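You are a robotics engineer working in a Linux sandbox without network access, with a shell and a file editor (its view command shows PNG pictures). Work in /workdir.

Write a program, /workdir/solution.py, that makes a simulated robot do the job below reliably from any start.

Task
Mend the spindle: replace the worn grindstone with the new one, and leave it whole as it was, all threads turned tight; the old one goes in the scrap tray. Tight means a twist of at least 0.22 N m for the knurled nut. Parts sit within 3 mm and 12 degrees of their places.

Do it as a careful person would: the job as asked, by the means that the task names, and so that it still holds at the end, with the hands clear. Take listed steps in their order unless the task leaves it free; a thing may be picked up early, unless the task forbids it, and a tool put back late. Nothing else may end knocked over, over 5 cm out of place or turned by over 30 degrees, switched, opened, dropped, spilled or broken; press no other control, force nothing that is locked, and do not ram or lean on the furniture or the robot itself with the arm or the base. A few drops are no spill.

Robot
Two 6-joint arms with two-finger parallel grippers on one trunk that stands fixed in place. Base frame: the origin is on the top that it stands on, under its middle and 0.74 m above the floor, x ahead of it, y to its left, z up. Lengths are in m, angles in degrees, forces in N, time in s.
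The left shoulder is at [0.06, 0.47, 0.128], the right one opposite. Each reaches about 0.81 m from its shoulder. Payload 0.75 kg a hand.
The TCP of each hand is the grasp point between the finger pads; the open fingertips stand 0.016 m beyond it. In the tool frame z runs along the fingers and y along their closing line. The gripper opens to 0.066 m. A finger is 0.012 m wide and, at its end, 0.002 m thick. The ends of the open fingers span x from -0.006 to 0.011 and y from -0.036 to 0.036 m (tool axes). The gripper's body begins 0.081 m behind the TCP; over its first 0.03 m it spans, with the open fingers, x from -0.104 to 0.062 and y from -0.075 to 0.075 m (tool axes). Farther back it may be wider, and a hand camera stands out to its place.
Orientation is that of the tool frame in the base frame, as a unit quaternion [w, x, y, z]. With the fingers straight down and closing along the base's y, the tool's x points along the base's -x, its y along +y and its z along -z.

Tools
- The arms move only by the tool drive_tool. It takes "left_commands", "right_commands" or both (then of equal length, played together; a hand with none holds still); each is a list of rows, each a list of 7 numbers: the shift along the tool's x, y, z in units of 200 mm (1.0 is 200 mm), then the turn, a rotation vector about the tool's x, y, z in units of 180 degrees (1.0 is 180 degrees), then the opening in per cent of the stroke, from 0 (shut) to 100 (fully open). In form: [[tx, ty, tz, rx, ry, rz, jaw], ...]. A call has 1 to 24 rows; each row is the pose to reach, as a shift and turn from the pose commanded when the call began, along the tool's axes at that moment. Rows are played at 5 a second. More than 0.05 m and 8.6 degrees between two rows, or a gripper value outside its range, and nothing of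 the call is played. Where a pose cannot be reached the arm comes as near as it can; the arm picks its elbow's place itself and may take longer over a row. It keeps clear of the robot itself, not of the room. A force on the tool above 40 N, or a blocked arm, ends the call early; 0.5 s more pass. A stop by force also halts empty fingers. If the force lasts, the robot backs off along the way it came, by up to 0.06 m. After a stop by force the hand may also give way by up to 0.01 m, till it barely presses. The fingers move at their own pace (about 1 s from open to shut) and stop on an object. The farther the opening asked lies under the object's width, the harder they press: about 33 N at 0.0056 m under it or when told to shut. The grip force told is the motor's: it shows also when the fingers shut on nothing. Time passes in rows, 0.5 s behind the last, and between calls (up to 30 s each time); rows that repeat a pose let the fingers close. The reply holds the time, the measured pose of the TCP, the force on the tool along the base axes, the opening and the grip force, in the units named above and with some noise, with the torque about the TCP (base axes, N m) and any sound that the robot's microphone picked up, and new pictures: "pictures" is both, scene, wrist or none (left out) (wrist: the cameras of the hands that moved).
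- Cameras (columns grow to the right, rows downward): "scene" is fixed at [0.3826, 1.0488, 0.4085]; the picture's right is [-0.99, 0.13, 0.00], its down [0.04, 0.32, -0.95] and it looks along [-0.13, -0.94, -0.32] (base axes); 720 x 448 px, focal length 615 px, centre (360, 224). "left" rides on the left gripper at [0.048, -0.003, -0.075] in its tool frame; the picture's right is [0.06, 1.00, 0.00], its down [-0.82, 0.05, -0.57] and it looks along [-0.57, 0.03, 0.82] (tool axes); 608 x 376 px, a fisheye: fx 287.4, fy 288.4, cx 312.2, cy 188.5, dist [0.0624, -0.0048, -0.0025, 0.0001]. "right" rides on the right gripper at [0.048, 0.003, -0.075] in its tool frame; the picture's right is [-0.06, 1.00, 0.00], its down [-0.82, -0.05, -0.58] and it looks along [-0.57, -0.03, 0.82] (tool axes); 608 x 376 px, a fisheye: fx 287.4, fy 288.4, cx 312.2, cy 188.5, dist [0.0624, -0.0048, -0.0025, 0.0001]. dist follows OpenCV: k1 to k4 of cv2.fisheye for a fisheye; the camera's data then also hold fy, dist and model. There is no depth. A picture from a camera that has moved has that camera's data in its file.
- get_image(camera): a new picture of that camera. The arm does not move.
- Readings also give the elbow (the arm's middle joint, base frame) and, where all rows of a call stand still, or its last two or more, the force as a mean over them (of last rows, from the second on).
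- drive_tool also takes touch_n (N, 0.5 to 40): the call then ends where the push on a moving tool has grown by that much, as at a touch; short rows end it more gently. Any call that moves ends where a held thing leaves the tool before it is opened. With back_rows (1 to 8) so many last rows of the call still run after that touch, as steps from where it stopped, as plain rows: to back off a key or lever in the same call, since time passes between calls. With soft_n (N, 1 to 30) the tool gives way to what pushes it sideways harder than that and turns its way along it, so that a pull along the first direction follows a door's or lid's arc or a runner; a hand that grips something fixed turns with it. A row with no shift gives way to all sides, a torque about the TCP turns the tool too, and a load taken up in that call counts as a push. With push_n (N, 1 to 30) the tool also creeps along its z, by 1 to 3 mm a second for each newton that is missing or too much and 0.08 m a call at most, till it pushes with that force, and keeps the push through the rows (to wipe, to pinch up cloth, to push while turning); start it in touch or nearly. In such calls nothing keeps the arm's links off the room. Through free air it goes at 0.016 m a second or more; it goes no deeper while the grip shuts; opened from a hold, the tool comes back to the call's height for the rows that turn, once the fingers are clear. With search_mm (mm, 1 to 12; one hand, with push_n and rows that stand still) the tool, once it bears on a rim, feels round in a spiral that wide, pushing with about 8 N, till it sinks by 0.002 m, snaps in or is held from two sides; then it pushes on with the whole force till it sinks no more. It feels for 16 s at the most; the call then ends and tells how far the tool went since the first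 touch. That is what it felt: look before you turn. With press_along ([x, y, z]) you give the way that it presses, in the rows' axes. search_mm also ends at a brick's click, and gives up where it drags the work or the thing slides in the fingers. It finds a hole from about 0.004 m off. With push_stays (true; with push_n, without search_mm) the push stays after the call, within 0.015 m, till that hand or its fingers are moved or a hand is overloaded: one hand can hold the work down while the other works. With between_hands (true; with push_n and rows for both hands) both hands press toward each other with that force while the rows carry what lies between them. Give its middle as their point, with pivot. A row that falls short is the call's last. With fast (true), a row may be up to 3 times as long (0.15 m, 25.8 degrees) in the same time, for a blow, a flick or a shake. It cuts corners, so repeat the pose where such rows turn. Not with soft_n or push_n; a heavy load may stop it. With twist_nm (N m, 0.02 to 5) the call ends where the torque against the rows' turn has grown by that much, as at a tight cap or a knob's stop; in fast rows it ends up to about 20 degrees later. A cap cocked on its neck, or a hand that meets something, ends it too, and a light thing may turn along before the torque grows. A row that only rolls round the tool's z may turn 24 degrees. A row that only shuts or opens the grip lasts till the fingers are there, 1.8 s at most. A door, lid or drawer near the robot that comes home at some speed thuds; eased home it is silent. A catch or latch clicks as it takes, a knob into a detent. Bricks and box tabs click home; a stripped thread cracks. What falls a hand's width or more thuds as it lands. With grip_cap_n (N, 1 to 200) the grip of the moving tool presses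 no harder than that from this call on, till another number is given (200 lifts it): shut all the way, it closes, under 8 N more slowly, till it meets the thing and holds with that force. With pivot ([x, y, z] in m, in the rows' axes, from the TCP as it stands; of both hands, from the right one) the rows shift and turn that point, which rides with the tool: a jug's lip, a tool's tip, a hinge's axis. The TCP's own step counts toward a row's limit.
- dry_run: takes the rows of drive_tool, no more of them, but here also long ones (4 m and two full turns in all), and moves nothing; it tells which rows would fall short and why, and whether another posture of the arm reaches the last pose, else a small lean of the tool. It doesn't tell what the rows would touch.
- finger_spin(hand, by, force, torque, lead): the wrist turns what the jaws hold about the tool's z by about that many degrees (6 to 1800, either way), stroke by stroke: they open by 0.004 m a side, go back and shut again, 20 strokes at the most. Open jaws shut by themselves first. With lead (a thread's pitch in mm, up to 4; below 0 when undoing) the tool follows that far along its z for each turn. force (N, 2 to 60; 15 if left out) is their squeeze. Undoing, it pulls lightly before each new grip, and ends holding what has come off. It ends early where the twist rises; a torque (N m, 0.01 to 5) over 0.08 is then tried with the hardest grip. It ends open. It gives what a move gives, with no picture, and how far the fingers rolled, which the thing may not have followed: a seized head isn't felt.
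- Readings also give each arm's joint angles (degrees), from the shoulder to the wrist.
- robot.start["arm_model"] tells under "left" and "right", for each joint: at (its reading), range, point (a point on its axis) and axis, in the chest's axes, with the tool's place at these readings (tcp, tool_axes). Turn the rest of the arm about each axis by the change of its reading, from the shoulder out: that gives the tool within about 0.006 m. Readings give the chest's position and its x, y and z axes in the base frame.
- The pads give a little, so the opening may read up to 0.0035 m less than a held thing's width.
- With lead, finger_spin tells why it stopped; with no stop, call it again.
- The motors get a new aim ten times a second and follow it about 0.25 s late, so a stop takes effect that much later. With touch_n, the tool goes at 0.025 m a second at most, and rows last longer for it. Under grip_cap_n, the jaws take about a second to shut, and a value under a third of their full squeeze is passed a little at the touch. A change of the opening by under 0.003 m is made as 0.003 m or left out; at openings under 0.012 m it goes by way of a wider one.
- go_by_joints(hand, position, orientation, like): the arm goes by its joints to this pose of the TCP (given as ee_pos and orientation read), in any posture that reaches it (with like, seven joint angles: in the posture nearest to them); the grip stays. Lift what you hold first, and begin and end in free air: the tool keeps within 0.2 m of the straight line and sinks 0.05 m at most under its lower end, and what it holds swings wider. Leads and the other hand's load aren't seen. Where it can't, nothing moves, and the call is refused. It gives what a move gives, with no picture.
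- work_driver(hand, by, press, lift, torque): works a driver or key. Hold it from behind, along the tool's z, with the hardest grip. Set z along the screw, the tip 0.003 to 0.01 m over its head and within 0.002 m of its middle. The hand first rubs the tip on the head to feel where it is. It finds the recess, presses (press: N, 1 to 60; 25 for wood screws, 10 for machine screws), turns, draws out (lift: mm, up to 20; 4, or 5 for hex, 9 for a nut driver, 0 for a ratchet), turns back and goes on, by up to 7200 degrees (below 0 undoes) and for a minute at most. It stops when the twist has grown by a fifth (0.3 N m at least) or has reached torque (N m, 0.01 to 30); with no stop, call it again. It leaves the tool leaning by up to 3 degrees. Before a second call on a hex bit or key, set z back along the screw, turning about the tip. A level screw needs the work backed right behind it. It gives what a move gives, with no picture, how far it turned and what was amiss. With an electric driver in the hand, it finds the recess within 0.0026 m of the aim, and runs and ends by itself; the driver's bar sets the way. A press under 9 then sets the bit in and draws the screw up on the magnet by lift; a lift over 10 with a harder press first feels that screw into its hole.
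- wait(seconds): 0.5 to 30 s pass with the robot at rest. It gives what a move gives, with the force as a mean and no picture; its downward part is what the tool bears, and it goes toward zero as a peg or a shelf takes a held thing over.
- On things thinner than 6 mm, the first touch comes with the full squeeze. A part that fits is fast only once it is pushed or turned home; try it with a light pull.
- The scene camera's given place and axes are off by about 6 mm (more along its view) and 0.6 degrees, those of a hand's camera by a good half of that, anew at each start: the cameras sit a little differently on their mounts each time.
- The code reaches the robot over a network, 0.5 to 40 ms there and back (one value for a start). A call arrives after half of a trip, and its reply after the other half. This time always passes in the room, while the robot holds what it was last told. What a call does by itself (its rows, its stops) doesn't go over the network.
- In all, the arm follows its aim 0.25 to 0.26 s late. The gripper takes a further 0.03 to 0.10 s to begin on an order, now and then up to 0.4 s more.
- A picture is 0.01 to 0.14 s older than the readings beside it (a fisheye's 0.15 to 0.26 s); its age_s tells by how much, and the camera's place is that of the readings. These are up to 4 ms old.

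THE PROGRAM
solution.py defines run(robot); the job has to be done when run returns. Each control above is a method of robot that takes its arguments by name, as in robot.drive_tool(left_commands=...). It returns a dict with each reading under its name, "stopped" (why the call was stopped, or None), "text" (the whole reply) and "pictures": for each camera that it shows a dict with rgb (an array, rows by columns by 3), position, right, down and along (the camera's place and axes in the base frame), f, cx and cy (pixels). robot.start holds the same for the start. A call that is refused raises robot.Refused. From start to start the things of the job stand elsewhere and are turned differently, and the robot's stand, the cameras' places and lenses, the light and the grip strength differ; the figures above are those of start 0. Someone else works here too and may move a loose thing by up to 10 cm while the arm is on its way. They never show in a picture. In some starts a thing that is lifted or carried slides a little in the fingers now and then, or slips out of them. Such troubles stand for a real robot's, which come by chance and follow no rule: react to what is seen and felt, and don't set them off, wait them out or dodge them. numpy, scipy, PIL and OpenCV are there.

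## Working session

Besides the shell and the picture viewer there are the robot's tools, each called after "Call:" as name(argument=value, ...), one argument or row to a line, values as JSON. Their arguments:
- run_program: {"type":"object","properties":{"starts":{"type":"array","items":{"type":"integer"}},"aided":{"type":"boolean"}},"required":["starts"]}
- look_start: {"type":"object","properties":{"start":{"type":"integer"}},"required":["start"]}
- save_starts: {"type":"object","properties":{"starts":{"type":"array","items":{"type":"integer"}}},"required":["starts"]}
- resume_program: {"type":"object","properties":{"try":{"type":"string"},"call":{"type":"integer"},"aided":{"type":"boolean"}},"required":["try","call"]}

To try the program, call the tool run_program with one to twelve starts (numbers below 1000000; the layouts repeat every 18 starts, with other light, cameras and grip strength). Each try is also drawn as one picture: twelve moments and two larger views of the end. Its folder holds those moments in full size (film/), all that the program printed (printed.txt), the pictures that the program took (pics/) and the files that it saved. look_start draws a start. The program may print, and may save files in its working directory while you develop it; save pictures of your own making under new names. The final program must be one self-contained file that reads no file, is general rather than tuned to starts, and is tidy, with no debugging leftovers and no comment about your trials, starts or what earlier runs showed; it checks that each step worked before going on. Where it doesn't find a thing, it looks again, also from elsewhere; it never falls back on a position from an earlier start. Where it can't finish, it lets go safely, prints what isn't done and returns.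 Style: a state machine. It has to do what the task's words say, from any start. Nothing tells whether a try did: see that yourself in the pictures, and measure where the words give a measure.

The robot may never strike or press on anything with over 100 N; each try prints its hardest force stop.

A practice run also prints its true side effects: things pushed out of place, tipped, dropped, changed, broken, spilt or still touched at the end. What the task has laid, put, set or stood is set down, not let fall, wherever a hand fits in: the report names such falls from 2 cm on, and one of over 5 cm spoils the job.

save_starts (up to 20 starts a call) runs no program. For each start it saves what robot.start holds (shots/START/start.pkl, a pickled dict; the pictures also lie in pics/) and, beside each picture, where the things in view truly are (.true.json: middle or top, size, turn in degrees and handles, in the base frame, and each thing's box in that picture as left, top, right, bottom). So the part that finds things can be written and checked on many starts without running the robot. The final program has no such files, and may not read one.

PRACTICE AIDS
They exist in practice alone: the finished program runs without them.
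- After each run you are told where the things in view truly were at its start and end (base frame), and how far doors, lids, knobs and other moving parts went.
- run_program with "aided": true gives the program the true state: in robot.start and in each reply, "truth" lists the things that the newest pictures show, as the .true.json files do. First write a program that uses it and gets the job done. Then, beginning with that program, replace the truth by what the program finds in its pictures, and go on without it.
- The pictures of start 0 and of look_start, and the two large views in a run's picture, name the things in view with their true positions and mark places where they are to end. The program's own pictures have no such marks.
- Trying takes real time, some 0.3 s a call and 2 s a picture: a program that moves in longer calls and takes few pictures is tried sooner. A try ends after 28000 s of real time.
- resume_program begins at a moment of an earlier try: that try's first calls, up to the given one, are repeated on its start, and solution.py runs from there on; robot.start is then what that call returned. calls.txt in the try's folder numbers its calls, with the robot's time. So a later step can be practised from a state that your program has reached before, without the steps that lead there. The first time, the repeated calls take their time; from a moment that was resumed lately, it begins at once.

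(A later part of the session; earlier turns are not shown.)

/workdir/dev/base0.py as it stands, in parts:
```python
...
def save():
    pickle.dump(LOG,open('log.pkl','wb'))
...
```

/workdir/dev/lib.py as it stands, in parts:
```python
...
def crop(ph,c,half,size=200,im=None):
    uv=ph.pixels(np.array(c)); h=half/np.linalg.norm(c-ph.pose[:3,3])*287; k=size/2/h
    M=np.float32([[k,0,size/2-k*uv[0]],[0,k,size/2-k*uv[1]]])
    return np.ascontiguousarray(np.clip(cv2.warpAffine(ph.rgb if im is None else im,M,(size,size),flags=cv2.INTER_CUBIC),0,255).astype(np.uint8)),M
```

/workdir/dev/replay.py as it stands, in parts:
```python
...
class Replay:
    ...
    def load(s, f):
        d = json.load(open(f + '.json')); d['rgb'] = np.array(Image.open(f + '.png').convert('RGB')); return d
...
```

View /workdir/view/ends067.png

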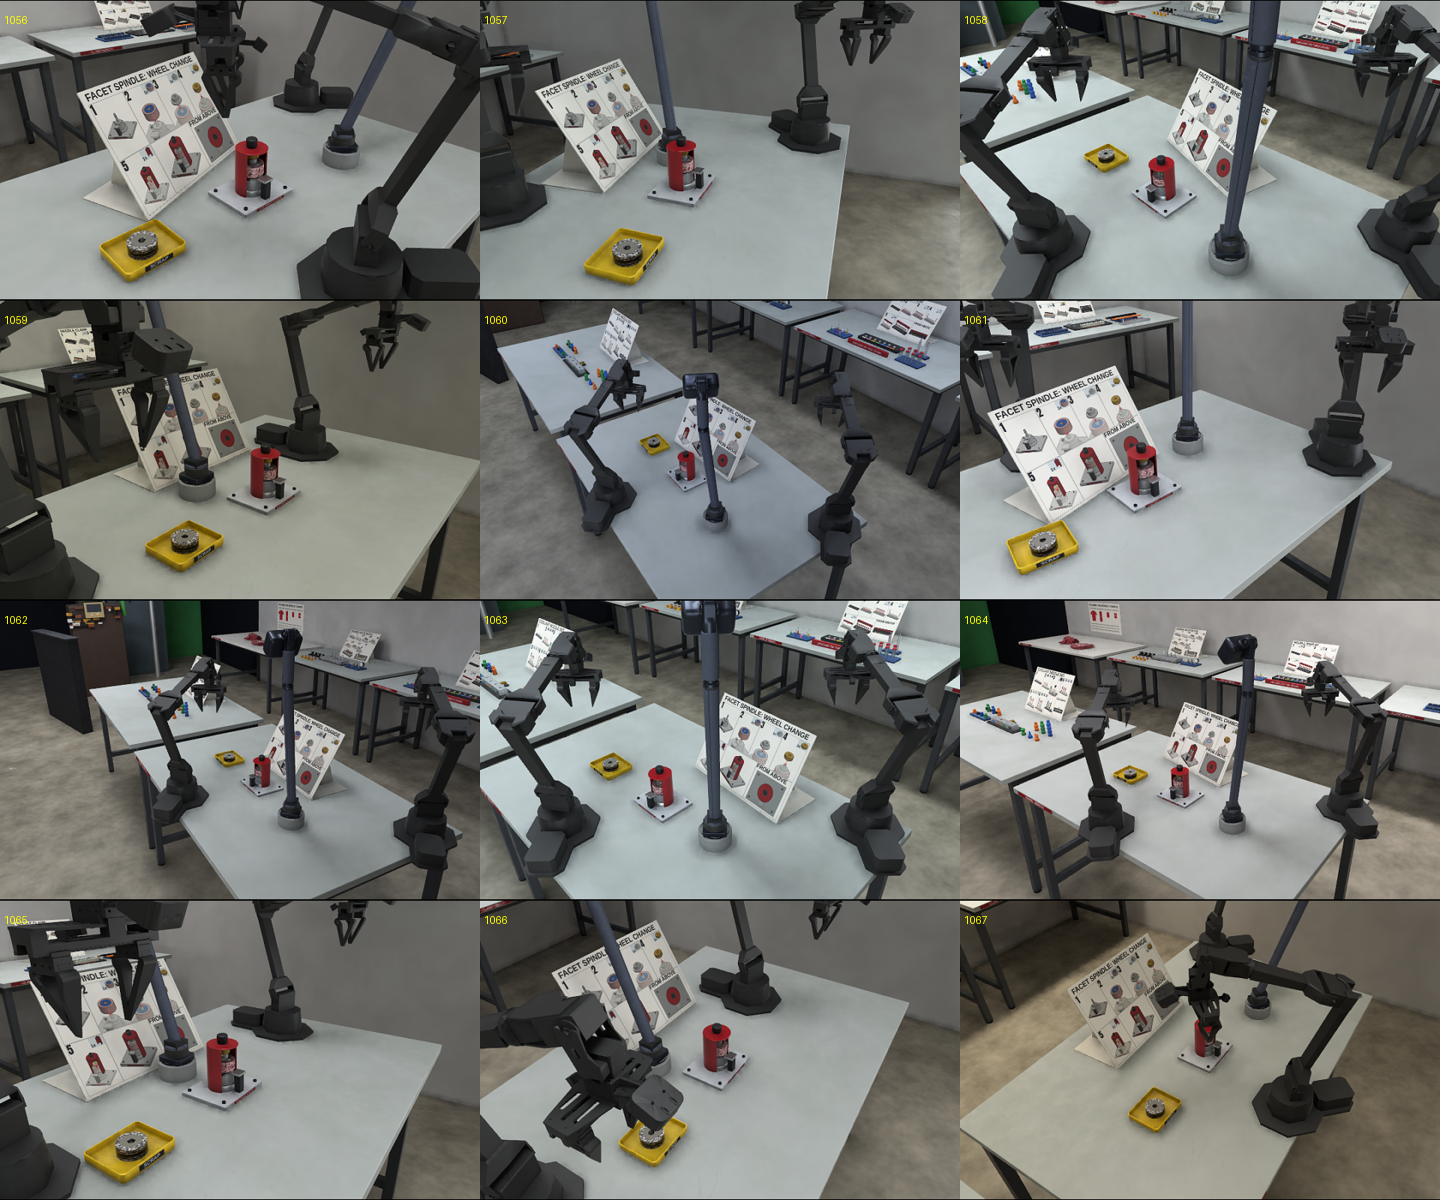

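```bash
cd /workdir && python3 - <<'E'
from PIL import Image, ImageDraw
import glob, json, numpy as np, cv2, os
sp={1056:(.247,.177),1057:(.177,-.035),1058:(.247,.177),1059:(.15,.1),1060:(.247,.177),1061:(.247,-.106),1062:(.247,.177),1063:(.177,.177),1064:(.247,.177),1065:(.15,0),1066:(.15,.1),1067:(.247,.177)}
W=[]
for s,xy in sp.items():
    best=None
    for f in sorted(glob.glob(f'runs/067_start{s}/pics/*.png')):
        if 'scene' in f: continue
        j=json.load(open(f[:-4]+'.json'))
        im=np.array(Image.open(f).convert('RGB'))
        p=np.array(j['position']); d=np.array([*xy,.107])-p
        c=np.array([d@j['right'],d@j['down'],d@j['along']])
        if c[2]<=0 or np.linalg.norm(d)>.16: continue
        th=np.arctan2(np.hypot(*c[:2]),c[2]); uv=c[:2]/np.hypot(*c[:2])*th*287+[312,188]
        u,v=uv.astype(int)
        if not(40<u<560 and 30<v<350): continue
        patch=im[max(v-30,0):v+30,u-30:u+30].astype(int)
        gold=((patch[...,0]>patch[...,2]*1.5+10)&(patch[...,1]>patch[...,2]*1.25+5)&(patch[...,1]>patch[...,0]*.6)).mean()
        if gold>.2: best=(f,u,v)
    f,u,v=best
    im=Image.open(f).convert('RGB').crop((u-120,v-80,u+120,v+120)).resize((360,300),Image.LANCZOS)
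    ImageDraw.Draw(im).text((4,4),f'{s} {os.path.basename(f)} of {os.path.basename(sorted(glob.glob(f"runs/067_start{s}/pics/*.png"))[-1])}',fill='yellow')
    W.append(im)
M=Image.new('RGB',(360*4,900))
for i,im in enumerate(W): M.paste(im,(i%4*360,i//4*300))
M.save('view/nuts067.png')
E
```

```text
(no output)
```

View /workdir/view/nuts067.png

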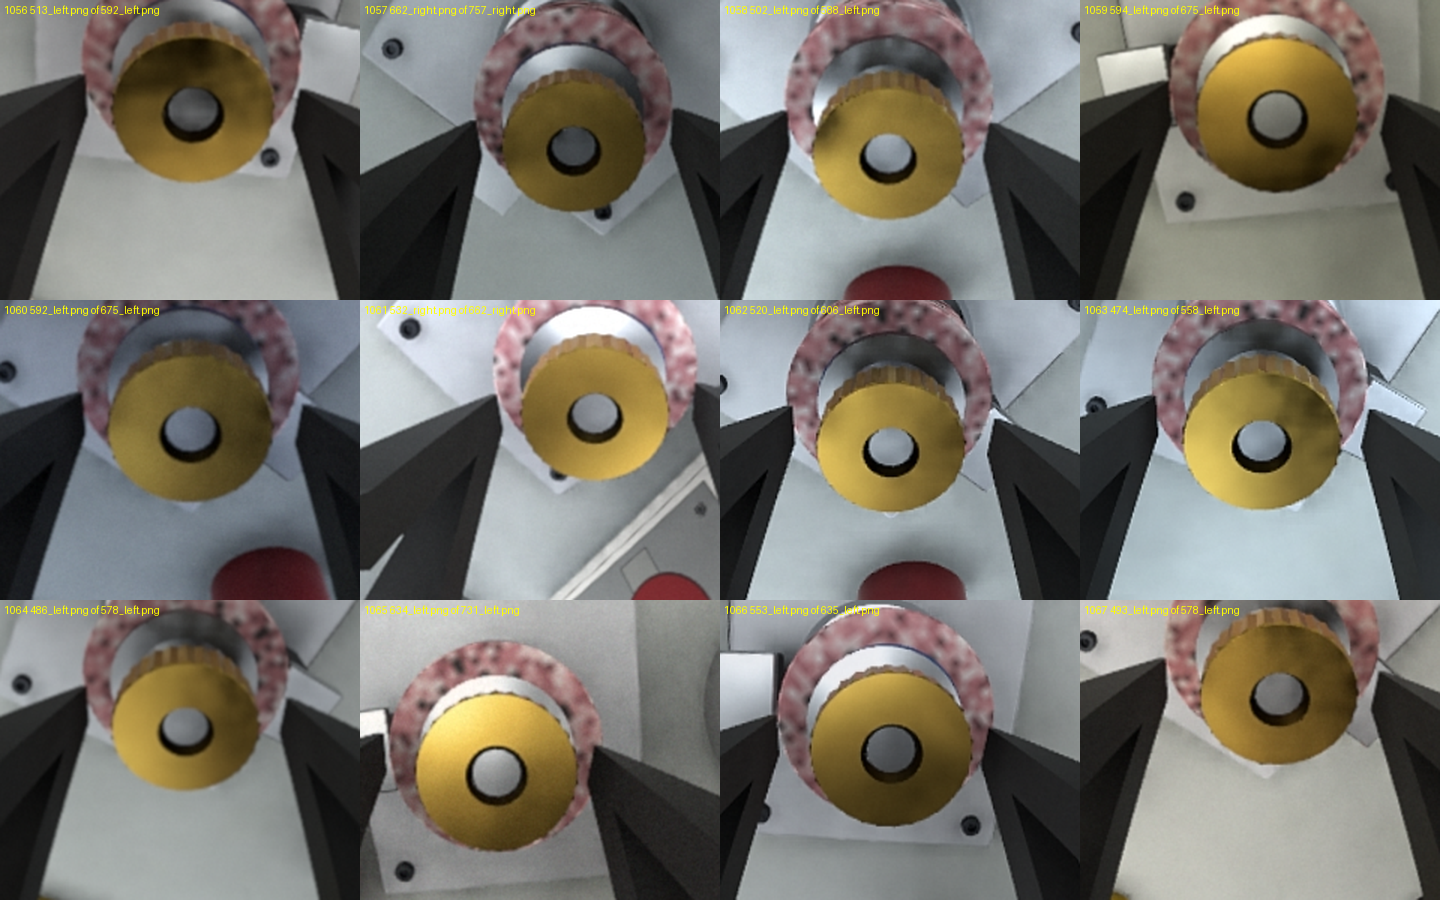

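```bash
cd /workdir && cmp solution.py runs/067_start1067/solution.py && echo "same as run"; grep -n -E "^(SNUG|FIRM|TIGHT|SETBACKS)|SNUG, |FIRM, " solution.py; sed -n 1,30p solution.py; echo ...; grep -n "print(" solution.py; echo; grep -n "#" solution.py | grep -v -- '-----' | cut -c1-150; python3 -m pyflakes solution.py 2>&1 | head
```

```text
same as run
872:SNUG = 0.15                     # N m: more twist than friction alone gives
1375:TIGHT, FIRM = 0.3, 0.38         # N m as read: what is enough, and what is aimed for
1377:SETBACKS = 6                    # so often a state may fail
"""Change the grindstone of the spindle.

Guard, nut and flange are taken off and parked on the table, the worn stone goes into the
scrap tray, and the new stone, flange, nut and guard are fitted again.  Every move is aimed
with the hand cameras.  Lengths are in metres, joint angles in radians, other angles in
degrees, and poses are 4 x 4 matrices.
"""
from copy import deepcopy
from dataclasses import dataclass, field
from enum import Enum
from itertools import product

import cv2
import numpy as np
from scipy.signal import fftconvolve
from scipy.spatial.transform import Rotation


class Setback(Exception):
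    """A step did not work out; it may be tried again."""


# ---------------------------------------------------------------------------------- geometry

UP = np.array([0.0, 0.0, 1.0])


def about(axis, radians):
    """Rotation matrices about a coordinate axis (0, 1 or 2), for any array of angles."""
    i, j = (axis + 1) % 3, (axis + 2) % 3
...
1437:                print(f'Trouble while trying to {state.value}: {trouble}')
1441:            print('Not done:', '; '.join(s.value for s in order[order.index(self.state):-1]))
1448:            print(f'Trouble: {trouble}')
1515:                print('The spindle does not show clearly')
1585:        print('The nut does not come to its seat, and is taken off for a new start')
1611:            print('The guard does not sit in its place')

163:PINHOLE = (1 / 3, 2 / 15, 17 / 315, 62 / 2835)      # a plain lens in the fisheye's terms
242:# An outline is an array of edge points: position, direction of the edge, and contrast
243:# (1 where the thing is known to be darker than what lies around it, else 0).
353:FINGERTIP = 0.016               # beyond the TCP
354:PAD_MIDDLE = 0.0025             # along the tool's x
357:YAWS, LEANS = np.arange(-180, 180, 10), np.arange(-20, 41, 5)   # of the hand
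358:STANDING = 10                   # up to this tilt a part counts as upright
363:COLUMN_RADIUS, COLUMN_TOP = 0.027, 0.061    # the stone lies on it
365:GUARD_GAP = 59                  # half the angle of its open side
374:    tiers: tuple                # radius, bottom and top of its cylinders, from the foot up
375:    rings: tuple                # radius and height of the circles that show from above,
376:    steps: tuple                # of those that show only on the near side,
377:    under: tuple                # and of those that show from other sides
378:    colour: tuple               # colour of its top, and the radius and height at which it shows
379:    surfaces: tuple             # what tells its tiers from the table however it lies
380:    bite: float                 # how far the fingertips go below its top
381:    opening: float              # of the fingers, before they shut on it
382:    seat: float                 # height of its foot on the spindle
383:    tilts: tuple                # at which it may come to rest after a fall
384:    topple: float = 50.0        # from a smaller tilt it falls back on its foot
385:    faintest: float = 0.22      # the least score of its rings in a photo
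386:    place: str = 'spindle'      # or 'table', 'hand', 'tray', 'lost'
388:    yaw: float = 0.0            # the guard is open toward its -y
389:    tumble: np.ndarray = None   # its whole pose, where it does not stand upright
390:    home: np.ndarray = None     # the pose in which it, or the worn stone, sat on the spindle
391:    stance: np.ndarray = None   # and the pose of the hand that held it there
392:    relays: int = 0             # how often it was set down for a new grip
393:    tried: tuple = ()           # the grips with which taking it has failed
869:ROW_TURN = 8.0                  # the most that a plain row may turn
870:SWING_INWARD = 76.7             # farther toward the middle, the arm would meet the trunk
871:ELBOW_RANGE = (12, 140)         # short of the stretched arm, and of the hand meeting the shoulder
872:SNUG = 0.15                     # N m: more twist than friction alone gives
873:PLAY = np.radians([0.3, 0.7, 0.75, 0.25, 0.4, 0.15])    # lost motion where a joint reverses
893:        self.slack = np.zeros(6)    # where each joint's aim stands within its play
895:        self.load = None            # the part in the hand
896:        self.hold = np.eye(4)       # and its pose in the tool frame
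1148:STOREY = 0.01                       # the step in which heights of ways are tried
1149:BERTH = 0.028                       # the gap that is kept on the way
1150:CLEAR_HEIGHT = SHAFT_TOP + 0.021    # of a carried part's foot over the spindle
1160:    ridge: float = None         # where the wedge is highest, along y
1236:        self.spots = np.zeros((0, 3))       # on bare table
1238:        self.stand = [Block(np.eye(4), 0.05, 1.0)]      # the trunk and the arms' bases
1374:THREAD_LENGTH = 0.01            # how far above its seat the nut leaves the thread
1375:TIGHT, FIRM = 0.3, 0.38         # N m as read: what is enough, and what is aimed for
1376:SNAP_FORCE = 35.0               # the hardest press on the guard, N
1377:SETBACKS = 6                    # so often a state may fail
1378:ROUNDS = 6                      # so often a part may be taken up within one step
1380:          ([0.15, 0.2, 0.32], -15, 18), ([0.2, 0.3, 0.32], -70, 12))    # left TCP, yaw and lean
1381:SIGHTS = np.array([[-0.04, 0, 0.18], [-0.055, 0, 0.24], [-0.065, 0, 0.28]])     # in the tool frame
1382:AROUND = np.r_[np.zeros((1, 3)), circle(1, 0, 5)[:, :3]]    # a point, and five about it
1415:        self.troubles = (Setback, robot.Refused, ValueError, cv2.error)     # a fit may break down
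1420:        self.worker = self.arms[0]      # the arm that is nearer to the spindle
1421:        self.gauged = []                # the arms whose joint offsets have been learnt
1422:        self.views = []                 # (arm, photo) of the survey
1423:        self.known_red = red_patches(robot.start['pictures']['scene'])      # in the fixed camera
1424:        self.stroke = (0, 0)            # the yaws between which the hand turns the nut
1426:        self.twist = 0                  # the most that the seated nut has taken
1454:                self.guard.place = 'lost'       # it may be what the arm has met
1593:        self.grip_nut(self.stroke[1] - 10 * tries)      # each try meets other knurls
1733:        if quality > 0.35 and whole[1] > max(quality + 0.1, 0.73):      # it leans on a masked part
1735:        leaflet = self.room.leaflet     # its drawings are like the parts, the tray like the nut
1744:        if distance(part.foot, tray) < 0.14:    # it may have knocked the tray aside
1963:                    part.place = 'lost'     # it is to be looked at anew
python3.13: No module named pyflakes
```

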